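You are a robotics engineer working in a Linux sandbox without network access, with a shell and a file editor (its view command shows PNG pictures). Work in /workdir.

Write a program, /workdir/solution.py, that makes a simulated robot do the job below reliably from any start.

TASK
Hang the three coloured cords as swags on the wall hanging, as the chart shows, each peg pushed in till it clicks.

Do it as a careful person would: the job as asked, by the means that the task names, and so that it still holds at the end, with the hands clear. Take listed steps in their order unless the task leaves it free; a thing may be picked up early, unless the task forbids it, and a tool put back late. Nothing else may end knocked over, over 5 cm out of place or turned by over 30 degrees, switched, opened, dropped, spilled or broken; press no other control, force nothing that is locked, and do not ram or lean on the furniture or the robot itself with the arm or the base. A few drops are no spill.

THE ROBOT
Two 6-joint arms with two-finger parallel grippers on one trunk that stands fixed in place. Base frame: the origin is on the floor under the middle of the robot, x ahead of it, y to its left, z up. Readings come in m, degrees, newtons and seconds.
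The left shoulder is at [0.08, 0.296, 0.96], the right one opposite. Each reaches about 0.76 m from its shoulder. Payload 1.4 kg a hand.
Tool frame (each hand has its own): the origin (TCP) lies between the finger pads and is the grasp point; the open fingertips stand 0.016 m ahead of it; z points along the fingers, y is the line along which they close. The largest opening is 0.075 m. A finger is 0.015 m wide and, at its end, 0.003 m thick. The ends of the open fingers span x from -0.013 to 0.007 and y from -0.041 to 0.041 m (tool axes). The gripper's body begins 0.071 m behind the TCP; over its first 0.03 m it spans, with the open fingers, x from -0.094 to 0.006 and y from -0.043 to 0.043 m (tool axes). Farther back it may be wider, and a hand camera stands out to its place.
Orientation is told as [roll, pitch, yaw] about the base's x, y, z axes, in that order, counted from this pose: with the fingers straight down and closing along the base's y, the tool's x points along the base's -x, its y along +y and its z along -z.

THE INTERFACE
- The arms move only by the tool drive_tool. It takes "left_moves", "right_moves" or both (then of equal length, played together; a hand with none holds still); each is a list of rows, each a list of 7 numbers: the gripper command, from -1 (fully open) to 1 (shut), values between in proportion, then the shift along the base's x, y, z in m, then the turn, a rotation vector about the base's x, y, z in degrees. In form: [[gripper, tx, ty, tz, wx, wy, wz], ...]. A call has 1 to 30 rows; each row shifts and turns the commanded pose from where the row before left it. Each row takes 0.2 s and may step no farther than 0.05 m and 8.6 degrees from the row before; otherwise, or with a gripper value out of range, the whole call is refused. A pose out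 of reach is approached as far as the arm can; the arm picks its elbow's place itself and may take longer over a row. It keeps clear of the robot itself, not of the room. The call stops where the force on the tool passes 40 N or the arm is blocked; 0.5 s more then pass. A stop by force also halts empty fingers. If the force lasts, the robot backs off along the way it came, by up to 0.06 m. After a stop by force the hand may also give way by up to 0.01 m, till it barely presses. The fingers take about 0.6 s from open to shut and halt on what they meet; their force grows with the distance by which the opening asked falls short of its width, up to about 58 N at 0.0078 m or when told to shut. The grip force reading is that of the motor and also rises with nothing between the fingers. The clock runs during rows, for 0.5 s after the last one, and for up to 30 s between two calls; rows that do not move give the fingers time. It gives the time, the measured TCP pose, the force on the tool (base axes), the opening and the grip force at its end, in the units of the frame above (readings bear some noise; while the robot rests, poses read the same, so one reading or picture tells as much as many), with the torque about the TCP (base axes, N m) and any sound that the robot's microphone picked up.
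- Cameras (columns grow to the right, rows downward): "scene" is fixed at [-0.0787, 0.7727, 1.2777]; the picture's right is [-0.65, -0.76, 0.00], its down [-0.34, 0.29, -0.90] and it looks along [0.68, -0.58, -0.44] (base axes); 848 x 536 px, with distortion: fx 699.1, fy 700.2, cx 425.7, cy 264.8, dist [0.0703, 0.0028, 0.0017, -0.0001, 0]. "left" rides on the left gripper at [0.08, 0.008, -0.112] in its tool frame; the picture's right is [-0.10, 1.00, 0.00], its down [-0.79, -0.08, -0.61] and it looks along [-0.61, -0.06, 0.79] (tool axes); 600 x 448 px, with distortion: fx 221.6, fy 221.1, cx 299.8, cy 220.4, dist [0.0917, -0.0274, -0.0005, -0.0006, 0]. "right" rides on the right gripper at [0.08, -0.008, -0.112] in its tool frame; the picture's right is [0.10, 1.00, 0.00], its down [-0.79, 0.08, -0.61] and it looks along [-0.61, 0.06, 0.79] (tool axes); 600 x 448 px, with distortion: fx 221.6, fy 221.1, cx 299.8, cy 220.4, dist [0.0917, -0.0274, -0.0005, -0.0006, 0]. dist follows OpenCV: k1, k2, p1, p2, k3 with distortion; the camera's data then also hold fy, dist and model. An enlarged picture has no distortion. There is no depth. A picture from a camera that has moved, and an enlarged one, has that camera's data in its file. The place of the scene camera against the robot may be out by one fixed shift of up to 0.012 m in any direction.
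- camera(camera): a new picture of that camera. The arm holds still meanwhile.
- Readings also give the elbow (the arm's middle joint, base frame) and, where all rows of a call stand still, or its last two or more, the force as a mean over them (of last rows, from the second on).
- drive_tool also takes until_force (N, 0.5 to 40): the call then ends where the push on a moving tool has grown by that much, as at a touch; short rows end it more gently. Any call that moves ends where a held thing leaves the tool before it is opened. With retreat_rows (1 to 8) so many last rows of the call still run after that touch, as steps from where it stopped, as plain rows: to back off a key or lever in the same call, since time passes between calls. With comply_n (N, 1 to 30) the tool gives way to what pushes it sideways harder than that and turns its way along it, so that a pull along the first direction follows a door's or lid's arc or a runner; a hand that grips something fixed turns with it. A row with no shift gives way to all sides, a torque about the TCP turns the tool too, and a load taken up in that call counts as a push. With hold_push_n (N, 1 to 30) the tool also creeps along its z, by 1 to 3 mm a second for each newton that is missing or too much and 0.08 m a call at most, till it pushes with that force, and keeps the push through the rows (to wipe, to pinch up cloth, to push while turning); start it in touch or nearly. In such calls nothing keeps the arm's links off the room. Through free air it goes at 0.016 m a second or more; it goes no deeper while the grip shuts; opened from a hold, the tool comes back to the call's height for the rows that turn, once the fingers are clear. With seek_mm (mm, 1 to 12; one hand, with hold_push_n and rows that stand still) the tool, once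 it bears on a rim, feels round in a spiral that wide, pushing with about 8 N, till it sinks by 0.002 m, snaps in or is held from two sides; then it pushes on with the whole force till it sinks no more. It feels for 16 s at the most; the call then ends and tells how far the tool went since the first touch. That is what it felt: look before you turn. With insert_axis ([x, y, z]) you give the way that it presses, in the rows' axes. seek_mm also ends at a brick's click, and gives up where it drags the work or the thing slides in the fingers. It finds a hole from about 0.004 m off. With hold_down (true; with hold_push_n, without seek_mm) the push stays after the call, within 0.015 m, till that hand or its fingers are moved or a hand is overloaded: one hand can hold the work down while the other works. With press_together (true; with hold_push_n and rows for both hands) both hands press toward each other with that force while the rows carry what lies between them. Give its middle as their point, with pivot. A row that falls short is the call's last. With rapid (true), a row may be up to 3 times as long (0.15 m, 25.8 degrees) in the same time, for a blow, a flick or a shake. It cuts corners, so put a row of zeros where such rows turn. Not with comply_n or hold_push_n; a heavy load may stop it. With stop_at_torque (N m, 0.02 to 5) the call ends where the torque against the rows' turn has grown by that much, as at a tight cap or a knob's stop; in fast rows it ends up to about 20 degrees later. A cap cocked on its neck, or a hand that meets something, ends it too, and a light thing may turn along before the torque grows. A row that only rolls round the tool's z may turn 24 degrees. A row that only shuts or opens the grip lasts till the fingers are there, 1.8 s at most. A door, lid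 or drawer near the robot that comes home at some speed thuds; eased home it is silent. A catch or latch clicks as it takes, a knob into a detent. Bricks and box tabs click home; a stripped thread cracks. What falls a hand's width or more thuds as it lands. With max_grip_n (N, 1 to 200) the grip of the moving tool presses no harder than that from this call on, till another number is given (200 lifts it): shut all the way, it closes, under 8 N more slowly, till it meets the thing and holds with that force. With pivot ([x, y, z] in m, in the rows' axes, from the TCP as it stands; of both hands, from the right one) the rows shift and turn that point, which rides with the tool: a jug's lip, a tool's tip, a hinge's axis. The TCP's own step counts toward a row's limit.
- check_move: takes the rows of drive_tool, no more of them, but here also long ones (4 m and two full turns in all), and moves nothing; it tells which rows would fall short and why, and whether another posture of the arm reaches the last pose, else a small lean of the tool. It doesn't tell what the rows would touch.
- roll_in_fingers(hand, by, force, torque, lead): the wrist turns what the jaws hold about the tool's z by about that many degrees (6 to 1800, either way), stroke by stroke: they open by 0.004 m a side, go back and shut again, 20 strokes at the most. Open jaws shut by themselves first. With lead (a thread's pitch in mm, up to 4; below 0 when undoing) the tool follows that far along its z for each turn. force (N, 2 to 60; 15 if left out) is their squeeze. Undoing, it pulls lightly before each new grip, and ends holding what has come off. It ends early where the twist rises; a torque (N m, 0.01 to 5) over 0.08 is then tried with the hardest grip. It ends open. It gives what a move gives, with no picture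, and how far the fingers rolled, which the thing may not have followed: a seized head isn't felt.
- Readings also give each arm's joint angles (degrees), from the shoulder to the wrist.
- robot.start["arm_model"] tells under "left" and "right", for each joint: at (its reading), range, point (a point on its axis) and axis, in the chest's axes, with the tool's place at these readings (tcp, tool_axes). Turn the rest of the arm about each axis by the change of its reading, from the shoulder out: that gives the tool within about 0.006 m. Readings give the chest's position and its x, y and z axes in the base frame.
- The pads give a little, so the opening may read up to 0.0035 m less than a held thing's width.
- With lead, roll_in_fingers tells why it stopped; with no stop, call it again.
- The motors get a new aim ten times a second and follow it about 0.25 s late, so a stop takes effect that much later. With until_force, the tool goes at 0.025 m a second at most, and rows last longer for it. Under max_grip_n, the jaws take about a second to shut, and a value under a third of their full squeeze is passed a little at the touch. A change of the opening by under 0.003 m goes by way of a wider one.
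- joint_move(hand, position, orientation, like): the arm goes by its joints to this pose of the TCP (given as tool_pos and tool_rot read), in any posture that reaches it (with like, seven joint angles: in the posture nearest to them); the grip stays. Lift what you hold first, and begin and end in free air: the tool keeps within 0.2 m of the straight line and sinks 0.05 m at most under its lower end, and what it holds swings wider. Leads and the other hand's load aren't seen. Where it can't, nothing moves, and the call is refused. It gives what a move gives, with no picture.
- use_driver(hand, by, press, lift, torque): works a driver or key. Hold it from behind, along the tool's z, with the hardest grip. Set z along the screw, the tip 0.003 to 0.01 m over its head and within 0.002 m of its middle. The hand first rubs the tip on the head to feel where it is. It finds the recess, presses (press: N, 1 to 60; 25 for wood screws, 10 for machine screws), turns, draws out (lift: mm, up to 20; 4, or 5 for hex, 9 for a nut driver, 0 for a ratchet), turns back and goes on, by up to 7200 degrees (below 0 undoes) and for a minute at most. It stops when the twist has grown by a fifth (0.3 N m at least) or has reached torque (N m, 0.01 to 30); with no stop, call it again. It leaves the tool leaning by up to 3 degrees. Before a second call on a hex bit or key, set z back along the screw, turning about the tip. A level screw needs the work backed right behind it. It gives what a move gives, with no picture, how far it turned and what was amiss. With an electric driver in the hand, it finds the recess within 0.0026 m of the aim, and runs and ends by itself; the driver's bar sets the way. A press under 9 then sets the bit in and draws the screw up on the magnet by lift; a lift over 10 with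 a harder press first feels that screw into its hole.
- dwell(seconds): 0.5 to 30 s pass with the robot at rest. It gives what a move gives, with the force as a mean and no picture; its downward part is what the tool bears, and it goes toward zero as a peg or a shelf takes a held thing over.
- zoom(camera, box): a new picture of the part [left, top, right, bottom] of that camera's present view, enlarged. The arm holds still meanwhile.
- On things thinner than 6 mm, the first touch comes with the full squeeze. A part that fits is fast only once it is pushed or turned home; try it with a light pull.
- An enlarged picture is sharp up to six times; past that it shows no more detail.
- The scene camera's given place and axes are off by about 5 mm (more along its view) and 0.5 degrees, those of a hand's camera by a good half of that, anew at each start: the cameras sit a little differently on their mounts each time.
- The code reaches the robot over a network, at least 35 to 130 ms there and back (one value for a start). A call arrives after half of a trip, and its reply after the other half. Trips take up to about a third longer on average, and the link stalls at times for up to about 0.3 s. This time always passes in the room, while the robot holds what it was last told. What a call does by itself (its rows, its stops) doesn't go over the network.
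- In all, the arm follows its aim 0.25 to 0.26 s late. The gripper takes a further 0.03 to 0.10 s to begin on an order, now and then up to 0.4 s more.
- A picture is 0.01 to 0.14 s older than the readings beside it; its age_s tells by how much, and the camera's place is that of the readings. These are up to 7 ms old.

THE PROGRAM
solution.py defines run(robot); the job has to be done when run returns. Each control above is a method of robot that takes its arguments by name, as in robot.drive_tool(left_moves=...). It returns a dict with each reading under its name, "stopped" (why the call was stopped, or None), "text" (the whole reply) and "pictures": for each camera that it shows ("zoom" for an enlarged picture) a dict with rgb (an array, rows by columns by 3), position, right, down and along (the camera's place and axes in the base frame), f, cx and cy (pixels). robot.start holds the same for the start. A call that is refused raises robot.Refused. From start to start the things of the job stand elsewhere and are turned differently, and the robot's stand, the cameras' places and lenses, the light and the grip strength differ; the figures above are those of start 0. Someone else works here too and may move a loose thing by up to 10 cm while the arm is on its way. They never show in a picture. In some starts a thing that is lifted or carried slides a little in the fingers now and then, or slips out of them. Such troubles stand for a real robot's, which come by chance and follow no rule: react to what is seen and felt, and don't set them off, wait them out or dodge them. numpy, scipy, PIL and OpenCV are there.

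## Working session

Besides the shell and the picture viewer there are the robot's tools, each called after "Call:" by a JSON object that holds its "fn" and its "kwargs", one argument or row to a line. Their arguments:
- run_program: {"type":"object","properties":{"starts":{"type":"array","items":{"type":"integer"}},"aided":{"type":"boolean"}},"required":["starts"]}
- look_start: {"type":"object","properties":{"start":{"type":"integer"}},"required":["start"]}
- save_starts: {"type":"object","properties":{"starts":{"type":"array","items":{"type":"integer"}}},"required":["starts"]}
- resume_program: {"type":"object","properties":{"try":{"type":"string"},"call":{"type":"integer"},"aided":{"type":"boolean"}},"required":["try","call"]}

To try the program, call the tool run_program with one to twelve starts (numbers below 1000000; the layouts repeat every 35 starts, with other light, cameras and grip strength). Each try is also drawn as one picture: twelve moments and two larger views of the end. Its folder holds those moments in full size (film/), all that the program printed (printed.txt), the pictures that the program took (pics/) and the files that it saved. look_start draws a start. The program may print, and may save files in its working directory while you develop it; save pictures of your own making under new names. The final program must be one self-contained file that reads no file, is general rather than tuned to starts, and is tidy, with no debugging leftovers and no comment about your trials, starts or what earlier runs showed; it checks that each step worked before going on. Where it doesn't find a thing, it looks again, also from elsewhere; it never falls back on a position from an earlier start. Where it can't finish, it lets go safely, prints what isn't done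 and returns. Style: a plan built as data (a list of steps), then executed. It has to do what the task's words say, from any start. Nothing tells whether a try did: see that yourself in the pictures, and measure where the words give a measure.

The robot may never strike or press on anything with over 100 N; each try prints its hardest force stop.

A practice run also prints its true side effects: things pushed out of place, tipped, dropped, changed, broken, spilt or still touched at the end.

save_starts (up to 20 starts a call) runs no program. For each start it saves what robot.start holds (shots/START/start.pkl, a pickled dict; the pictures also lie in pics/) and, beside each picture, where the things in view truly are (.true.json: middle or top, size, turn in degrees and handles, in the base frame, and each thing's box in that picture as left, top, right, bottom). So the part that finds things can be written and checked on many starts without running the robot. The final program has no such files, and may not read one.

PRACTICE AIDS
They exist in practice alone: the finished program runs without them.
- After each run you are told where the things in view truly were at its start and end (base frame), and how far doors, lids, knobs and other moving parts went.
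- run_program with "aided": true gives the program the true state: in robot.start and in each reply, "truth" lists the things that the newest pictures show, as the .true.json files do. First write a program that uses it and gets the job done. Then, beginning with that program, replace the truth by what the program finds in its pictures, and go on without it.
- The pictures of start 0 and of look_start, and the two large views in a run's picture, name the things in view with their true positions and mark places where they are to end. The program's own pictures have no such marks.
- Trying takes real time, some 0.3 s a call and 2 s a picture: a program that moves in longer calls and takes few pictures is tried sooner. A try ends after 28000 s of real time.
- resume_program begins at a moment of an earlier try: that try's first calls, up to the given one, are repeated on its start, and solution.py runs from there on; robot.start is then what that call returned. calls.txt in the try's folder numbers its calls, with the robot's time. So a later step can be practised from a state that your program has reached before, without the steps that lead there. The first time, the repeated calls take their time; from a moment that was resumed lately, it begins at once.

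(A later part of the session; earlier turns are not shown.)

```bash
cd /workdir && ls && wc -l src/*.py && cat build.py sub.py brief.sh
```

```text
__pycache__
an.py
an2.py
backup_014.py
brief.sh
build.py
cords.py
dev.py
kin.py
last.sh
lib.py
lint.py
mont.py
pics
probe.py
qstat.py
runs
shots
solution.py
spy.py
src
start0
stub_full.py
sub.py
t1.py
t2.py
t3.py
t4.py
t5.py
t6.py
t7.py
t8.py
v
   18 src/a_head.py
   86 src/b_geom.py
  117 src/c_view.py
  175 src/d_peg.py
  146 src/e_stand.py
   26 src/f_fingers.py
  239 src/g_arm.py
  230 src/h_bench.py
  461 src/i_job.py
 1498 total
import glob,sys
s='\n\n'.join(open(f).read() for f in sorted(glob.glob('/workdir/src/*.py')))
open('/workdir/lib.py','w').write(s)
import os; os.system('python3 /workdir/lint.py')
def sub(f,a,b):
    f='/workdir/src/'+f+'.py' if '/' not in f and not f.endswith('.py') else f
    s=open(f).read(); assert s.count(a)==1,(f,a,s.count(a)); open(f,'w').write(s.replace(a,b))
def cut(f,a,b,new):
    f='/workdir/src/'+f+'.py'; s=open(f).read(); i=s.index(a); j=s.index(b,i) if b else len(s); open(f,'w').write(s[:i]+new+s[j:])
#!/bin/bash
# brief.sh run [pattern]
sed -n '/=====/,$p' runs/$1/log.txt | grep -E "${2:-way|shift|feed|push|!!|Setback|pinch}" | grep -v "heard: snap'\]" | sed 's/, / /g; s/^ *//' | cut -c1-${3:-170}
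```

```bash
cd /workdir && cat src/a_head.py src/b_geom.py src/c_view.py src/d_peg.py
```

```text
"""Hangs the three coloured cords as swags on the wall hanging.

Every peg is found and gripped by the hand's camera, lined up with its hole by the
same camera, and pushed along its own axis till the microphone hears the click.
Lengths are in metres and angles in radians, unless a name says otherwise.
"""
from collections import Counter, namedtuple
from contextlib import suppress
from itertools import combinations, islice, product

import cv2
import numpy as np
from scipy import ndimage
from scipy.optimize import least_squares
from scipy.spatial.transform import Rotation

DEG = np.pi / 180
UP = np.array([0.0, 0.0, 1.0])
# ---------------------------------------------------------------- geometry

def unit(v):
    v = np.asarray(v, float)
    return v / (np.linalg.norm(v, axis=-1, keepdims=True) + 1e-12)


def length(v):
    return np.linalg.norm(v, axis=-1)


def turn(rotvec):
    return Rotation.from_rotvec(rotvec).as_matrix()


def turn_between(first, second):
    return Rotation.from_matrix(second @ first.T).as_rotvec()


def heading(v):
    return np.arctan2(v[1], v[0])


def wrapped(angle):
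    return (angle + np.pi) % (2 * np.pi) - np.pi


def squared_up(axes):
    u, _, vt = np.linalg.svd(np.asarray(axes, float))
    return u @ vt


class Pose:
    """A place `p` and three axes, the columns of `R`."""

    def __init__(self, p, R=None):
        self.p = np.array(p, float)
        self.R = np.eye(3) if R is None else np.array(R, float)

    @staticmethod
    def level(p, yaw):
        return Pose(p, turn(yaw * UP))

    @property
    def yaw(self):
        return heading(self.R[:, 0])

    def __matmul__(self, other):
        return Pose(self.world(other.p), self.R @ other.R)

    def inverse(self):
        return Pose(-self.R.T @ self.p, self.R.T)

    def world(self, points):
        return np.asarray(points, float) @ self.R.T + self.p

    def local(self, points):
        return (np.asarray(points, float) - self.p) @ self.R

    def shifted(self, by):
        return Pose(self.p + by, self.R)

    def nudged(self, step):
        return Pose(self.p + step[:3], turn(step[3:]) @ self.R)

    def step_to(self, other):
        return np.r_[other.p - self.p, turn_between(self.R, other.R)]


def spread(shift_axes, shifts, turn_axes, turns):
    """The doubt about a pose: each column is one standard deviation of a nudge."""
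    doubt = np.zeros((6, 6))
    doubt[:3, :3] = shift_axes * np.asarray(shifts)
    doubt[3:, 3:] = turn_axes * np.asarray(turns)
    return doubt


def axes_along(direction):
    """Axes with x along the direction and y level."""
    x = unit(direction)
    y = unit(np.cross(UP, x) + [0, 1e-6, 0])
    return np.column_stack([x, y, np.cross(x, y)])


def gap_to_box(points, box):
    return length(np.maximum(np.maximum(np.subtract(box[0], points), np.subtract(points, box[1])), 0))
# ---------------------------------------------------------------- pictures

def sample(image, uv):
    """Bilinear values of the image at pixel places of any shape."""
    flat = np.asarray(uv, np.float32).reshape(-1, 2)
    rows = np.resize(flat, (len(flat) // 512 + 1, 512, 2))
    got = cv2.remap(image, rows, None, cv2.INTER_LINEAR, borderMode=cv2.BORDER_REPLICATE)
    return got.reshape((-1,) + image.shape[2:])[:len(flat)].reshape(uv.shape[:-1] + image.shape[2:])


def ramp(value, low, high):
    return np.clip((value - low) / (high - low), 0, 1)


def brownness(rgb):
    """How much each pixel looks like the wood of a peg, from 0 to 1."""
    r, g, b = np.moveaxis(np.log(rgb + 8), -1, 0)
    return (ramp(r - g, 0.03, 0.16) * ramp((r - g) - 0.45 * (g - b), -0.03, 0.05)).astype(np.float32)


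class View:
    """An undistorted picture and the camera that took it."""
    EDGE_BINS = 12

    def __init__(self, picture):
        self.rgb = np.asarray(picture["rgb"], np.float32)
        axes = squared_up(np.column_stack([picture[k] for k in ("right", "down", "along")]))
        self.camera = Pose(picture["position"], axes)
        self.f = picture["f"]
        self.centre = np.array([picture["cx"], picture["cy"]])
        self.size = np.array(self.rgb.shape[1::-1])
        self.soft = cv2.GaussianBlur(self.rgb, (0, 0), 1.1)
        self.tone = np.log(self.soft + 25)
        self.brown = brownness(self.soft)
        self._edge_gaps = None

    def project(self, points):
        q = self.camera.local(points)
        return self.f * q[..., :2] / np.maximum(q[..., 2:], 1e-3) + self.centre

    def rays(self, uv):
        flat = (np.asarray(uv, float) - self.centre) / self.f
        return unit(np.concatenate([flat, np.ones_like(flat[..., :1])], -1) @ self.camera.R.T)

    def at_height(self, uv, z):
        rays = self.rays(uv)
        return self.camera.p + rays * (z - self.camera.p[2]) / np.minimum(rays[..., 2:], -1e-3)

    def shows(self, uv, margin=2):
        return np.all((uv >= margin) & (uv <= self.size - 1 - margin), axis=-1)

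    def scale_at(self, point):
        """Pixels per metre at that place."""
        return self.f / max(self.camera.local(point)[2], 0.02)

    def edge_gaps(self):
        """For each direction, every pixel's distance from the nearest edge that runs that way."""
        if self._edge_gaps is None:
            gx, gy = (cv2.Sobel(self.tone, cv2.CV_32F, *d) / 8 for d in ((1, 0), (0, 1)))
            xx, xy, yy = (cv2.GaussianBlur((a * b).mean(2), (0, 0), 1.0)
                          for a, b in ((gx, gx), (gx, gy), (gy, gy)))
            angle = 0.5 * np.arctan2(2 * xy, xx - yy)
            power = np.sqrt(np.hypot(2 * xy, xx - yy))
            grid = np.dstack(np.meshgrid(*map(np.arange, self.size)))
            across = np.dstack([np.cos(angle), np.sin(angle)])
            crest = (power >= sample(power, grid + across)) & (power >= sample(power, grid - across))
            crest &= power > max(0.009, 3.5 * np.percentile(power[power > 1e-4], 25))
            gaps = []
            for k in range(self.EDGE_BINS):
                mine = crest & (np.cos(2 * angle - 2 * np.pi * k / self.EDGE_BINS) > np.cos(36 * DEG))
                gaps.append(cv2.distanceTransform((~mine).astype(np.uint8), cv2.DIST_L2, 3))
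            self._edge_gaps = np.minimum(gaps, 99)
        return self._edge_gaps

    def gap_to_edge(self, uv, along):
        """Distance in pixels from each place to an edge that runs in the given direction."""
        angle = np.arctan2(along[..., 0], -along[..., 1])
        k = np.rint(angle * self.EDGE_BINS / np.pi).astype(int) % self.EDGE_BINS
        at = np.clip(np.rint(uv), 0, self.size - 1).astype(int)
        return np.where(self.shows(uv), self.edge_gaps()[k, at[..., 1], at[..., 0]], 99)

    def snap(self, uv, normals, reach):
        """The nearest clear edge along each normal: its offset in pixels, and a weight."""
        steps = np.arange(-reach - 1, reach + 1.01, 0.5)
        tones = sample(self.tone, uv[:, None] + steps[:, None] * normals[:, None])
        slope = length(tones[:, 2:] - tones[:, :-2]) / np.sqrt(3)
        before, here, after = slope[:, :-2], slope[:, 1:-1], slope[:, 2:]
        steps = steps[2:-2]
        clear = ramp(here, 0.008, 0.03) * (here >= before) * (here >= after)
        best = np.argmax(clear * here ** 0.3 * np.exp(-(steps / reach) ** 2), axis=1)
        before, here, after, clear = (a[np.arange(len(uv)), best] for a in (before, here, after, clear))
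        fine = 0.25 * (after - before) / (2 * here - before - after + 1e-9)
        return steps[best] + np.clip(fine, -0.5, 0.5), clear


def settle_on_edges(view, pose, prior, doubt, edges_of, reaches):
    """Moves a pose till the model's edges lie on those of the picture.

    `edges_of(pose)` gives points on the visible edges and their directions, in the model's axes.
    """
    whiten = np.linalg.inv(doubt)
    for reach in reaches:
        points, tangents = edges_of(pose)
        uv = view.project(pose.world(points))
        along = unit(view.project(pose.world(points + 1e-4 * tangents)) - uv)
        normals = along[:, ::-1] * [-1, 1]
        offset, weight = view.snap(uv, normals, reach)
        weight = weight * view.shows(uv, reach + 2)
        slopes = np.column_stack([
            ((view.project(pose.nudged(0.01 * d).world(points)) - uv) * normals).sum(1) / 0.01 for d in doubt.T])
        away = whiten @ prior.step_to(pose)
        step = np.zeros(6)
        for _ in range(4):
            w = 0.3 * weight / (1 + ((offset - slopes @ step) / (0.35 * reach)) ** 2) ** 2
            step = np.linalg.solve(slopes.T @ (w[:, None] * slopes) + np.eye(6), slopes.T @ (w * offset) - away)
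        pose = pose.nudged(doubt @ step)
    return pose
# ---------------------------------------------------------------- pegs

class PegShape:
    """A peg's eight-sided head and its pin. x runs along the pin, from the peg's middle."""
    RINGS = ((-0.024, 0.0055), (-0.019, 0.0105), (0.005, 0.0105), (0.008, 0.0077))
    REAR, SHOULDER, TIP = -0.024, 0.008, 0.024
    HEAD = np.array([-0.007, 0.0, 0.0])
    RADIUS, PIN_RADIUS = 0.0105, 0.003

    def __init__(self):
        angles = (np.arange(8) + 0.5) * np.pi / 4
        around = np.column_stack([0 * angles, np.cos(angles), np.sin(angles)]) / np.cos(np.pi / 8)
        corner = np.array([around * r + [x, 0, 0] for x, r in self.RINGS])
        beside = np.roll(corner, -1, axis=1)
        facet = unit(np.cross(beside[:-1] - corner[:-1], corner[1:] - corner[:-1]))
        end = np.tile([1.0, 0, 0], (1, 8, 1))
        facet = np.concatenate([-end, facet, end])
        edges = [(corner[i, k], beside[i, k], facet[i, k], facet[i + 1, k]) for i in range(4) for k in range(8)]
        edges += [(corner[i, k], corner[i + 1, k], facet[i + 1, k], facet[i + 1, k - 1])
                  for i in range(3) for k in range(8)]
        self.sparse, self.dense = (self._dotted(edges, gap) for gap in (0.0035, 0.001))

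    @staticmethod
    def _dotted(edges, gap):
        dots = []
        for a, b, one, other in edges:
            count = max(1, round(length(b - a) / gap))
            dots += [(a + (b - a) * (i + 0.7) / (count + 0.4), unit(b - a), one, other) for i in range(count)]
        return [np.array(column) for column in zip(*dots)]

    def seen_from(self, eyes, dots, held):
        """For eyes in the peg's axes: edge points, directions, which show, and which are outline."""
        points, tangents, one, other = dots
        faces = [eyes @ n.T - (points * n).sum(1) > 0.03 * length(eyes)[:, None] for n in (one, other)]
        shown, outline = faces[0] | faces[1], faces[0] ^ faces[1]
        shown &= (points[:, 0] > self.REAR + 1e-4) | outline | (points[:, 2] > 0.001)
        if held:
            shown &= (np.abs(points[:, 1]) < 0.0099) | (points[:, 2] > 0.003) | (points[:, 0] < -0.017)
        count = len(eyes)
        side = unit(np.cross([1.0, 0, 0], eyes))[:, None] * self.PIN_RADIUS
        spots = np.outer(np.linspace(self.SHOULDER + 0.002, self.TIP - 0.003, len(points) // 36), [1, 0, 0])
        pin = np.concatenate([spots + side, spots - side], axis=1)
        hidden_to = self.RINGS[2][0] - 0.011 * eyes[:, :1] / length(eyes[:, 1:])[:, None]
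        return (np.concatenate([np.broadcast_to(points, (count,) + points.shape), pin], axis=1),
                np.concatenate([tangents, np.tile([1.0, 0, 0], (pin.shape[1], 1))]),
                np.concatenate([shown, pin[..., 0] > hidden_to], axis=1),
                np.concatenate([outline & shown, np.zeros(pin.shape[:2], bool)], axis=1))

    def match(self, view, places, turns, slack, held):
        """For many poses: the share of edges found within `slack` pixels, and the outline's contrast."""
        eyes = np.einsum("nji,nj->ni", turns, view.camera.p - places)
        points, tangents, shown, outline = self.seen_from(eyes, self.sparse, held)
        used = shown.any(0)
        points, tangents, shown, outline = points[:, used], tangents[used], shown[:, used], outline[:, used]
        back = turns.transpose(0, 2, 1)
        world = points @ back + places[:, None]
        uv = view.project(world)
        along = view.project(world + 1e-3 * tangents @ back) - uv
        weight = shown * length(along)
        found = (weight / (1 + (view.gap_to_edge(uv, along) / slack) ** 2)).sum(1) / (weight.sum(1) + 1e-9)
        outward = uv - view.project(turns @ self.HEAD + places)[:, None]
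        step = sample(view.brown, uv - 0.15 * outward) - sample(view.brown, uv + 0.15 * outward)
        return found, (step * weight * outline).sum(1) / ((weight * outline).sum(1) + 1e-9)

    def fit(self, view, prior, doubt, held=False):
        """The peg's pose near a guess, and how well the picture bears it out (0 to 1)."""
        rng = np.random.default_rng(0)
        millimetre = view.scale_at(prior.p) * 1e-3

        def merit(z, slack_mm):
            steps = z @ doubt.T
            found, contrast = self.match(view, prior.p + steps[:, :3], turn(steps[:, 3:]) @ prior.R,
                                         max(1.2, slack_mm * millimetre), held)
            return found + (0.1 if held else 0.3 * min(1, slack_mm)) * contrast - 0.004 * (z ** 2).sum(1)

        z = 1.2 * rng.standard_normal((1500, 6))
        z = z[np.argsort(-merit(z, 1.8))[:16]]
        for slack_mm, kept in ((1.8, 16), (1.5, 16), (1.2, 12), (1.0, 12), (0.8, 10), (0.6, 8), (0.5, 6), (0.4, 5)):
            sight = axes_along(prior.p - view.camera.p)
            stride = slack_mm * spread(sight, (4e-3, 6e-4, 6e-4), prior.R, (4 * DEG, 2.5 * DEG, 2.5 * DEG))
            jumps = np.clip(rng.standard_normal((len(z), 36, 6)) @ np.linalg.solve(doubt, stride).T, -0.8, 0.8)
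            jumps[:, 0] = 0
            tried = z[:, None] + jumps
            merits = merit(tried.reshape(-1, 6), slack_mm).reshape(len(z), -1)
            z = tried[np.arange(len(z)), merits.argmax(1)][np.argsort(-merits.max(1))[:kept]]
        poses = [self.polish(view, prior.nudged(doubt @ one), prior, doubt, held) for one in z]
        z = np.array([np.linalg.solve(doubt, prior.step_to(pose)) for pose in poses])
        best = poses[int(np.argmax(merit(z, 0.2)))]
        return best, self.quality(view, best, held)

    def polish(self, view, pose, prior, doubt, held):
        def edges_of(now):
            points, tangents, shown, _ = self.seen_from(now.local(view.camera.p)[None], self.dense, held)
            return points[0, shown[0]], tangents[shown[0]]

        wide = max(2.5, 1e-3 * view.scale_at(pose.p))
        return settle_on_edges(view, pose, prior, doubt, edges_of, (wide, wide, max(2, wide / 2), 2.5, 2))

    def quality(self, view, pose, held=False):
        slack = max(1.2, 2e-4 * view.scale_at(pose.p))
        return float(self.match(view, pose.p[None], pose.R[None], slack, held)[0][0])


PEG = PegShape()
PEG_QUALITY = 0.45


def cord_colour(view, points):
    """The colour of the cord that runs through these places."""
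    pixels = sample(view.soft, view.project(points)).reshape(-1, 3)
    chroma = np.ptp(pixels, axis=1)
    r, g, b = np.median(pixels[chroma >= np.median(chroma)], axis=0)
    hue = (r - g) / (max(r, g) - min(r, b) + 1e-6)
    if g + 8 < 1.12 * (b + 8):
        return None
    return "orange" if hue > 0.33 else "yellow" if hue > -0.3 else "green"


class TableMap:
    """The table around a place as seen from above, at the height of a lying peg's axis."""
    CELL = 0.00125

    def __init__(self, view, middle, radius):
        self.view, self.corner = view, middle - [radius, radius, 0]
        ticks = np.arange(0, 2 * radius, self.CELL)
        x, y = np.meshgrid(ticks, ticks)
        uv = view.project(self.corner + np.dstack([x, y, 0 * x]))
        self.shown = view.shows(uv)
        self.brown = sample(view.brown, uv) * self.shown
        tone = np.log(cv2.blur(sample(view.soft, uv), (3, 3)) + 20)
        ridge = cv2.morphologyEx(tone[..., 1] - tone[..., 2], cv2.MORPH_TOPHAT, self._disc(0.008).astype(np.uint8))
        self.ridge = (ramp(ridge, 0.06, 0.22) * self.shown).astype(np.float32)

    def _disc(self, outer, inner=-1):
        n = int(outer / self.CELL)
        away = np.hypot(*np.mgrid[-n:n + 1, -n:n + 1]) * self.CELL
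        return ((away <= outer) & (away > inner)).astype(np.float32)

    def cord_at(self, points):
        return sample(self.ridge, (points - self.corner)[..., :2] / self.CELL)

    def likely_pegs(self):
        """Brown lumps with a cord leading off: (colour, rough pose), the clearest first."""
        inside, around = (cv2.filter2D(self.brown, -1, k / k.sum()) for k in (self._disc(0.0115), self._disc(0.031, 0.025)))
        lump = cv2.GaussianBlur(inside - around, (0, 0), 2)
        back, aside, bend = np.meshgrid(np.arange(0.002, 0.04, 0.002), (-0.005, -0.0025, 0, 0.0025, 0.005),
                                        (-26, -16, -8, 0, 8, 16, 26), indexing="ij")
        arcs = np.stack([-0.02 - back, aside + bend * back ** 2 / 2, 0 * back], -1).reshape(len(back), -1, 3)
        yaws = np.arange(0, 360, 8) * DEG
        fans = np.array([arcs @ turn(yaw * UP).T for yaw in yaws])
        cost = (15 * np.abs(aside) + 0.004 * np.abs(bend))[0].ravel()
        found = []
        for row, column in np.argwhere((lump > 0.28) & (lump == ndimage.maximum_filter(lump, 15)) & self.shown):
            head = self.corner + np.array([column, row, 0]) * self.CELL
            cord = self.cord_at(head + fans).mean(1) - cost
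            way, arc = np.unravel_index(cord.argmax(), cord.shape)
            if cord.max() > 0.4:
                pose = Pose.level(head, yaws[way]) @ Pose(-PEG.HEAD)
                found.append((cord.max() * lump[row, column], cord_colour(self.view, head + fans[way, :, arc]), pose))
        return [one[1:] for one in sorted(found, key=lambda one: -one[0])]

    def follow_cord(self, peg, far=0.16, stride=0.005):
        """Poses along the cord behind a peg, each facing the way to the peg."""
        trails = [(0.0, [Pose.level(peg.world([PEG.REAR, 0, 0]), peg.yaw)])]
        for _ in range(int(far / stride)):
            longer = {}
            for merit, trail in trails:
                for bend in np.arange(-18, 19, 6) * DEG:
                    on = Pose.level(trail[-1].p, trail[-1].yaw + bend) @ Pose([-stride, 0, 0])
                    gain = merit + self.cord_at(on.world([(0, y, 0) for y in (-0.002, 0, 0.002)])).mean() - 2 * bend ** 2
                    key = (*np.rint(on.p[:2] / 0.002), round(on.yaw / 0.2))
                    if key not in longer or gain > longer[key][0]:
                        longer[key] = (gain, trail + [on])
            trails = sorted(longer.values(), key=lambda one: -one[0])[:15]
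        return [on for on in trails[0][1][3:] if self.cord_at(on.p[None])[0] > 0.4]
```

```bash
cd /workdir && cat src/e_stand.py src/f_fingers.py src/g_arm.py
```

```text
# ---------------------------------------------------------------- the wall hanging

# Its axes: the origin is the middle of the row of holes, x points into the bar, y to hole 1.
HOLE_PITCH, HOLE_RADIUS = 0.044, 0.0035
HOLES = np.array([[0, (3.5 - i) * HOLE_PITCH, 0] for i in range(8)])
BAR_TOP, BAR_BOTTOM, BAR_END = 0.0314, -0.0162, 0.188
FOOT_TOP, FOOT_BOTTOM, FOOT_END, FOOT_DEPTH = -0.0907, -0.1034, 0.214, 0.06
TABLE = -0.105


def dark_dots(view):
    """The middles of the solid, round, dark spots that lie on pale wood."""
    red = view.soft[..., 0] + 4
    paper = cv2.morphologyEx(red, cv2.MORPH_CLOSE, np.ones((1, int(view.f * 0.075) | 1), np.uint8))
    dots = []
    for level in (0.55, 0.7, 0.82):
        labels, _ = ndimage.label(red < level * paper)
        for number, box in enumerate(ndimage.find_objects(labels), 1):
            spots = np.argwhere(labels[box] == number)[:, ::-1] + [box[1].start, box[0].start]
            if not 9 <= len(spots) <= (view.f * 0.06) ** 2:
                continue
            sizes, axes = np.linalg.eigh(np.cov(spots.T, bias=True) + np.eye(2) / 12)
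            radii, middle = 2 * np.sqrt(sizes), spots.mean(0)
            if len(spots) < 0.9 * np.pi * radii.prod() or radii[0] < 0.38 * radii[1]:
                continue
            angles = np.linspace(0, 2 * np.pi, 20, endpoint=False)
            ring = middle + (np.column_stack([np.cos(angles), np.sin(angles)]) * (1.3 * radii + 2)) @ axes.T
            r, g, b = np.log(sample(view.soft, ring) + 8).T
            wooden = np.median(g - b) > 0.1 and -0.1 < np.median(r - g) < np.median(g - b) + 0.1
            if wooden and np.ptp(r) < 0.45 and view.shows(ring).all() and all(length(middle - d) > 4 for d in dots):
                dots.append(middle)
    return np.reshape(dots, (-1, 2))


def fit_stand(view, prior, slack=0.018):
    """The hanging's pose near a guess and the numbers of the holes seen, or None and nothing."""
    dots = dark_dots(view)
    expected = view.project(prior.world(HOLES))
    scales = np.array([view.scale_at(p) for p in prior.world(HOLES)])
    doubt = spread(prior.R, (slack,) * 3, prior.R, (3 * DEG, 2.5 * DEG, 3 * DEG))

    def through(numbers, marks):
        def misses(z):
            return np.r_[2 * (view.project(prior.nudged(doubt @ z).world(HOLES[numbers])) - marks).ravel(), z]
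        solved = least_squares(misses, np.zeros(6), max_nfev=12)
        return prior.nudged(doubt @ solved.x), solved.cost

    def paired(places, within):
        gaps = length(places[:, None] - dots)
        numbers = np.flatnonzero(gaps.min(1) < np.maximum(within * scales, 1.2))
        return numbers, dots[gaps.argmin(1)[numbers]]

    trials = []
    for hole, dot in np.argwhere(length(expected[:, None] - dots) < slack * scales[:, None]):
        numbers, marks = paired(expected + (dots[dot] - expected[hole]) * scales[:, None] / scales[hole], 0.007)
        for within in (0.003, 0.001, 0.0006):
            if len(numbers) >= 3:
                numbers, marks = paired(view.project(through(numbers, marks)[0].world(HOLES)), within)
        if len(numbers) >= 3:
            pose, cost = through(numbers, marks)
            trials.append((3 * len(numbers) - cost, pose, numbers, marks))
    if not trials:
        return None, []
    _, pose, numbers, marks = max(trials, key=lambda trial: trial[0])

    # The holes leave the lean about their row open; the long edges of bar and foot settle it.
    ys = np.linspace(-BAR_END, BAR_END, 60)
    edges = np.array([(0, y, z) for z in (FOOT_TOP, FOOT_BOTTOM, BAR_TOP, BAR_BOTTOM) for y in ys])
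    leans = np.linspace(-8, 8, 81) * DEG
    tried = [pose @ Pose((0, 0, 0), turn([0, lean, 0])) for lean in leans]
    uv = np.array([view.project(one.world(edges)) for one in tried])
    along = np.array([view.project(one.world(edges + [0, 1e-3, 0])) for one in tried]) - uv
    found = np.sum(1 / (1 + (view.gap_to_edge(uv, along) / 1.5) ** 2), axis=1)
    return tried[int(np.argmax(ndimage.gaussian_filter1d(found, 1.5) - 0.3 * (leans / DEG) ** 2))], numbers + 1


def find_hole(view, guess):
    """The pose of the empty hole near the guess, or None. It is round, and darker than the wood on all sides."""
    angles = np.linspace(0, 2 * np.pi, 32, endpoint=False)
    around = np.column_stack([0 * angles, np.cos(angles), np.sin(angles)])
    middles = 1e-3 * np.mgrid[0:1, -17:17.1:0.35, -17:17.1:0.35].reshape(3, -1).T
    shade = view.tone[..., :2].mean(2)
    inside, outside = (sample(shade, view.project(guess.world(middles[:, None] + radius * around)))
                       for radius in (HOLE_RADIUS - 0.0008, HOLE_RADIUS + 0.001))
    darker = np.tanh((outside - inside) / 0.1).mean(1)
    hole = guess @ Pose(middles[darker.argmax()])
    doubt = spread(axes_along(hole.p - view.camera.p), (0.01, 0.001, 0.001), hole.R, (1e-5,) * 3)
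    rim, tangents = HOLE_RADIUS * around, np.cross([1, 0, 0], around)
    hole = settle_on_edges(view, hole, hole, doubt, lambda _: (rim, tangents), (3, 2, 2))
    uv = view.project(hole.world(rim))
    roundness = np.mean(view.gap_to_edge(uv, view.project(hole.world(rim + 1e-4 * tangents)) - uv) < 1.5)
    note("likeness", (round(float(darker.max()), 2), round(float(roundness), 2)))
    if darker.max() < 0.93 or roundness < 0.7:
        return None
    eye, middle = guess.local([view.camera.p, hole.p])
    return guess @ Pose(eye + (middle - eye) * eye[0] / (eye[0] - middle[0]))


def stand_likeness(view, pose, span):
    """How clearly the bar's edges and the brown foot show along that stretch of holes (0 to 1)."""
    def line(z):
        return view.project(pose.world([(0, y, z) for y in np.linspace(-span / 2, span / 2, 40)]))

    slack = max(2.0, 0.003 * view.scale_at(pose.p))
    edges = [np.mean(view.gap_to_edge(uv, np.gradient(uv, axis=0)) < slack) for uv in map(line, (BAR_TOP, BAR_BOTTOM))]
    foot = max(sample(view.brown, line(z)).mean() for z in np.linspace(-0.12, -0.08, 12))
    return min(*edges, foot)


def find_hole_row(view):
    """The pose of the best row of evenly spaced holes and how many it has, with no guess to go by."""
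    dots = dark_dots(view)
    dots = dots[view.rays(dots)[:, 2] < -0.1]
    flat = view.at_height(dots, view.camera.p[2] - 1)
    rows = set()
    for row in map(list, combinations(range(len(dots)), 2)):
        stride = length(flat[row[0]] - flat[row[1]]) / length(flat[row[0]] - view.camera.p)
        if not HOLE_PITCH / 0.8 < stride < HOLE_PITCH / 0.12:
            continue
        for _ in range(2):
            while len(row) < 8:
                step = flat[row[-1]] - flat[row[-2]]
                near = int(np.argmin(length(flat - flat[row[-1]] - step)))
                aside = abs((dots[near] - dots[row[-1]]) @ (unit(dots[row[-1]] - dots[row[0]])[::-1] * [-1, 1]))
                if length(flat[near] - flat[row[-1]] - step) > 0.15 * length(step) or aside > 1.5:
                    break
                row.append(near)
            row.reverse()
        if len(row) >= 4:
            rows.add(min(tuple(row), tuple(row[::-1])))
    best = (0, None, 0)
    for row in map(list, rows):
        span = HOLE_PITCH * (len(row) - 1)
        if np.cross(flat[row[-1]] - view.camera.p, flat[row[0]] - view.camera.p)[2] < 0:
            row.reverse()
        ends = view.camera.p + (flat[[row[0], row[-1]]] - view.camera.p) * span / length(flat[row[0]] - flat[row[-1]])
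        guess = Pose.level(ends.mean(0), heading(ends[0] - ends[1]) - np.pi / 2)
        holes = np.outer(np.linspace(span / 2, -span / 2, len(row)), [0, 1, 0])
        doubt = spread(guess.R, (0.05,) * 3, guess.R, (3 * DEG, 0.1 * DEG, 10 * DEG))
        solved = least_squares(
            lambda z: np.r_[3 * (view.project(guess.nudged(doubt @ z).world(holes)) - dots[row]).ravel(), z], np.zeros(6))
        pose = guess.nudged(doubt @ solved.x)
        likeness = stand_likeness(view, pose, span)
        if likeness > 0.35 and likeness * len(row) > best[0]:
            best = (likeness * len(row), pose, len(row))
    return best[1:]
# ---------------------------------------------------------------- the fingers in their own camera

# The outline of a finger's end in tool axes, with y counted outward from its pad.
FINGER_OUTLINE = 1e-3 * np.array([(-17.5, 0, 2.5), (-5, 0, 15.5), (6.5, 0, 16.5), (7.5, 0.5, 16.5),
                                  (7.5, 3, 16.5), (5, 8.4, -7)])


def fit_fingers(view, tool, width):
    """Where the picture puts the tool, and the share of the fingers' outline that was found."""
    dots = [(a + (b - a) * t, unit(b - a)) for a, b in zip(FINGER_OUTLINE, FINGER_OUTLINE[1:])
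            for t in np.linspace(0.1, 0.9, 3 + int(length(b - a) / 0.0015))]
    points, tangents = (np.array(column) for column in zip(*dots))
    points = points + [0, width / 2, 0]
    points, tangents = (np.concatenate([a, a * [1, -1, 1]]) for a in (points, tangents))
    along = view.project(tool.world(points + 1e-4 * tangents)) - view.project(tool.world(points))
    sight = axes_along(tool.p - view.camera.p)

    def found(shifts, slack):
        uv = view.project(tool.world(points) + shifts[:, None])
        return np.mean(1 / (1 + (view.gap_to_edge(uv, np.broadcast_to(along, uv.shape)) / slack) ** 2), axis=1)

    shifts = 1e-3 * np.mgrid[-12:12.1:3, -11:11.1:0.7, -11:11.1:0.7].reshape(3, -1).T @ sight.T
    doubt = spread(sight, (0.005,) * 3, sight, (0.4 * DEG, 0.01 * DEG, 0.01 * DEG))
    tool = settle_on_edges(view, tool.shifted(shifts[np.argmax(found(shifts, 3))]), tool, doubt,
                           lambda _: (points, tangents), (5, 4, 3, 3))
    return tool, float(found(np.zeros((1, 3)), 2)[0])
# ---------------------------------------------------------------- arms

FINGERS_DOWN = np.diag([-1.0, 1.0, -1.0])
FULL_OPENING, OPEN, AJAR = 0.075, 0.042, 0.031
SHOULDER_BEAM = ((-0.15, -0.405, 0.81), (0.16, 0.405, 0.865))

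# Balls (x, y, z, radius in tool axes) that cover the half-open fingers, the gripper, the wrist and the camera.
HAND_BALLS = 1e-3 * np.array(
    [(x, side * y, z, r) for side in (1, -1) for x, y, z, r in (
        (0, 23, 8, 7), (-12, 26, -20, 13), (-14, 32, -52, 18), (-50, 28, -58, 18), (-20, 26, -85, 24), (-72, 26, -85, 24))]
    + [(-44, 0, -125, 33), (-44, 0, -175, 50), (30, 0, -135, 15), (89, 0, -123, 22)])


class Setback(Exception):
    """A step did not work out."""


def hand_axes(yaw, pitch):
    """The tool's axes with its camera behind it and its fingers leaning forward by `pitch`."""
    return turn(yaw * UP) @ turn([0, -pitch, 0]) @ FINGERS_DOWN


class Chain:
    """The kinematics of one arm."""

    def __init__(self, model, chest):
        self.moving = [i for i, axis in enumerate(model["axis"]) if length(axis) > 0.5]
        self.rest = np.radians(model["at"])[self.moving]
        self.low, self.high = np.radians(model["range"])[self.moving].T
        self.points = chest.world(model["point"])[self.moving]
        self.axes = unit(np.array(model["axis"])[self.moving] @ chest.R.T)
        self.tool = chest @ Pose(model["tcp"], squared_up(np.transpose(model["tool_axes"])))
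        self.span = length(np.diff(self.points[1:4], axis=0)).sum()

    def state(self, joints):
        """The tool's pose, the Jacobian and a point on each joint."""
        R, t, points, axes = np.eye(3), np.zeros(3), [], []
        for point, axis, angle in zip(self.points, self.axes, joints - self.rest):
            points.append(R @ point + t)
            axes.append(R @ axis)
            spin = cv2.Rodrigues(axis * angle)[0]
            R, t = R @ spin, t + R @ (point - spin @ point)
        pose = Pose(t, R) @ self.tool
        return pose, np.hstack([np.cross(axes, pose.p - points), axes]).T, np.array(points)

    def pose(self, joints):
        return self.state(joints)[0]

    def solve(self, pose, seed=None, spare=0.0):
        """Joint angles for the pose, or None. `spare` is reach that has to be left over."""
        if seed is None:
            seed = np.array([0, 35, 85, 40, 90, 0]) * DEG
            seed[0] = self.axes[0, 2] * heading(pose.world([-0.044, 0, -0.166]) - self.points[0])
        joints, room = seed, 8 * spare
        for _ in range(40):
            now, jacobian, points = self.state(joints)
            miss = now.step_to(pose)
            if np.abs(miss).max() < 2e-5:
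                return joints if length(points[3] - points[1]) < self.span - spare else None
            step = np.linalg.solve(jacobian.T @ jacobian + 1e-5 * np.eye(6), jacobian.T @ miss)
            joints = np.clip(joints + step * min(1, 0.5 / np.abs(step).max()), self.low + room, self.high - room)
        return None


class Arm:
    """One arm with its gripper and camera.

    `joints` and `aim` are read and commanded joint angles; adding `bias` gives the true ones.
    """
    STIFFNESS = np.array([80.0, 80, 80, 11, 11, 11])

    def __init__(self, robot, side):
        start = robot.start
        self.robot, self.side = robot, side
        self.outward = 1 if side == "left" else -1
        self.chain = Chain(start["arm_model"][side], Pose(start["chest position"], np.transpose(start["chest axes"])))
        self.bias = np.zeros(6)
        self.clicks = 0
        self.calibrated = False
        self.held = None
        self._read(start)
        self.aim = self.joints.copy()
        self.opening = self.width
        self.lens = View(start["pictures"][side])
        self.given_mount = self.chain.pose(self.joints).inverse() @ self.lens.camera
        self.mount = self.given_mount

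    @property
    def pose(self):
        return self.chain.pose(self.joints + self.bias)

    def _read(self, reply):
        self.joints = np.radians(reply[self.side + "_joint angles"])[self.chain.moving]
        axes = Rotation.from_euler("xyz", reply[self.side + "_tool_rot"], degrees=True).as_matrix() @ FINGERS_DOWN
        self._read_pose(Pose(reply[self.side + "_tool_pos"], axes))
        self.width = reply[self.side + "_gripper_width"]
        self.force = np.array(reply[self.side + "_force"])
        heard = " ".join(line for line in reply["text"].lower().splitlines() if line.startswith("heard"))
        self.clicks += "snap" in heard or "click" in heard

    def _read_pose(self, pose):
        finer = self.chain.solve(pose, self.joints)
        if finer is not None and np.abs(finer - self.joints).max() < 3 * DEG:
            self.joints = finer

    def joints_for(self, pose, seed=None):
        true = self.chain.solve(pose, self.joints + self.bias if seed is None else seed + self.bias)
        if true is None:
            true = self.chain.solve(pose)
        if true is None:
            raise Setback(f"the {self.side} arm cannot reach {np.round(pose.p, 2)}")
        return true - self.bias

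    def strain(self, *poses, spare=0.006):
        """How near the poses bring the wrist to its limits (0 to 1), or None if one cannot be taken."""
        worst = 0.0
        for pose in poses:
            if length(pose.world([-0.044, 0, -0.166]) - self.chain.points[1]) > self.chain.span + 0.1:
                return None
            joints = self.chain.solve(pose, spare=spare)
            if joints is None:
                return None
            foot, shoulder, elbow = self.chain.state(joints)[2][:3]
            own = np.r_[np.linspace(foot, shoulder, 3), np.linspace(shoulder, elbow, 8)]
            balls = pose.world(HAND_BALLS[:, :3])
            gaps = np.minimum(length(balls[:, None] - own).min(1) - 0.05, gap_to_box(balls, SHOULDER_BEAM) - 0.015)
            if (gaps < HAND_BALLS[:, 3]).any():
                return None
            share = np.abs(2 * joints - self.chain.high - self.chain.low) / (self.chain.high - self.chain.low)
            worst = max(worst, share[4:].max())
        return worst

    def reaches(self, *poses, spare=0.006):
        return self.strain(*poses, spare=spare) is not None

    def bearing(self, point):
        return heading(point - self.chain.points[0])

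    def stance(self, bearing, height=0.1, pitch=40 * DEG):
        """A pose high above the table, close to the shoulder."""
        return Pose(Pose.level(self.chain.points[0], bearing).world([0.29, 0, height]), hand_axes(bearing, pitch))

    def drawn_in(self, pose):
        """The nearest pose of that height in easy reach, toward or away from the shoulder."""
        inward = -turn(self.bearing(pose.p) * UP)[:, 0]
        for by in sorted(np.arange(-0.12, 0.3, 0.02), key=abs):
            if self.reaches(pose.shifted(by * inward), spare=0.012):
                return pose.shifted(by * inward)
        raise Setback(f"the {self.side} arm finds no way past {np.round(pose.p, 2)}")

    def send(self, aims, **options):
        """Plays joint aims, one a row. Returns why the robot stopped early, or None."""
        rows, last = [], self.chain.pose(self.aim)
        grip = float(np.clip(1 - 2 * self.opening / FULL_OPENING, -1, 1))
        for aim in aims:
            pose = self.chain.pose(aim)
            step = last.step_to(pose)
            parts = int(max(length(step[:3]) / 0.049, length(step[3:]) / (8.4 * DEG))) + 1
            rows += [[grip, *(step[:3] / parts).tolist(), *(step[3:] / parts / DEG).tolist()]] * parts
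            last = pose
        for first in range(0, len(rows), 30):
            reply = self.robot.drive_tool(**{self.side + "_moves": rows[first:first + 30]}, **options)
            self._read(reply)
            if reply["stopped"]:
                self.aim = self.joints.copy()
                return reply["stopped"]
        self.aim = np.array(aims[-1])
        return None

    def play(self, aims):
        stopped = self.send(aims)
        if stopped:
            raise Setback(stopped)

    def plan_glide(self, poses, speed=0.2):
        """Joint aims, one a row, along straight lines through the poses."""
        way = [self.chain.pose(self.aim + self.bias), *poses]
        steps = [a.step_to(b) for a, b in zip(way, way[1:])]
        rows = np.array([max(length(s[:3]), 0.29 * length(s[3:])) / (0.2 * speed) for s in steps]) + 1e-6
        ends = np.cumsum(rows)
        aims = [self.aim]
        for at in np.linspace(0, ends[-1], int(np.ceil(ends[-1])) + 1)[1:]:
            leg = min(int(np.searchsorted(ends, at)), len(steps) - 1)
            aims.append(self.joints_for(way[leg].nudged(steps[leg] * (1 - (ends[leg] - at) / rows[leg])), aims[-1]))
            if np.abs(aims[-1] - aims[-2]).max() > 45 * DEG:
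                raise Setback(f"the {self.side} arm cannot follow that way")
        return aims[1:]

    def glide(self, *poses, speed=0.2, easing=2):
        """Goes through the poses, easing in and out over so many rows."""
        aims = self.plan_glide(poses, speed)
        aims = np.array([self.aim] * (easing - 1) + aims + aims[-1:] * easing)
        self.play([aims[i:i + easing].mean(0) for i in range(len(aims) - easing + 1)])
        if length(self.pose.p - poses[-1].p) > 0.025:
            note("short", self.pose.p - poses[-1].p, np.degrees(self.joints) / 1000, np.degrees(self.aim) / 1000, self.force / 1000)
            self.aim = self.joints.copy()
            raise Setback(f"the {self.side} arm fell short of {np.round(poses[-1].p, 2)}")

    def land(self, pose):
        """Comes down to a pose at the table, slowly at the end, where something may touch."""
        self.glide(Pose([*pose.p[:2], max(self.pose.p[2], pose.p[2] + 0.012)], pose.R), pose.shifted(0.012 * UP), speed=0.1)
        self.glide(pose, speed=0.015)

    def nudge(self, shift):
        aim = self.joints_for(self.chain.pose(self.aim + self.bias).shifted(shift))
        self.play([(self.aim + aim) / 2, aim, aim])

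    def settle(self, pose, rounds=2):
        """Works against the joints' friction till the tool is in place."""
        for _ in range(rounds):
            if length(pose.p - self.pose.p) > 0.0015:
                self.nudge(0.6 * np.clip(pose.p - self.pose.p, -0.006, 0.006))

    def press(self, pose, point, force, wiggle=0.0):
        """Aims the soft joints so that a point of the tool, held at that pose, pushes with just that force.

        A wiggle is a torque that circles round the push, which frees a pin that binds.
        """
        goal = self.joints_for(pose)
        yielding = self.chain.state(goal + self.bias)[1] / self.STIFFNESS
        aim = goal + np.r_[force, np.cross(pose.R @ point, force)] @ yielding
        _, left, up = wiggle * axes_along(force).T @ yielding[3:]
        circle = [aim + left, aim + up, aim - left, aim - up, aim + left] if wiggle else []
        return self.send([*np.linspace(self.aim, aim, 4)[1:], *circle, aim])

    def set_opening(self, opening):
        self.opening = opening
        self.send([self.aim])

    def look(self, at, zoom):
        """An enlarged picture of the hand's camera, as near as may be around that place."""
        self.lens.camera = self.pose @ self.mount
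        half = self.lens.size / 2 / zoom
        middle = np.clip(self.lens.project(at), half, self.lens.size - half)
        box = np.rint(np.r_[middle - half, middle + half]).astype(int).tolist()
        view = View(self.robot.zoom(camera=self.side, box=box)["pictures"]["zoom"])
        self._read_pose(Pose(view.camera.p, view.camera.R) @ self.given_mount.inverse())
        view.camera = self.pose @ self.mount
        return view
```

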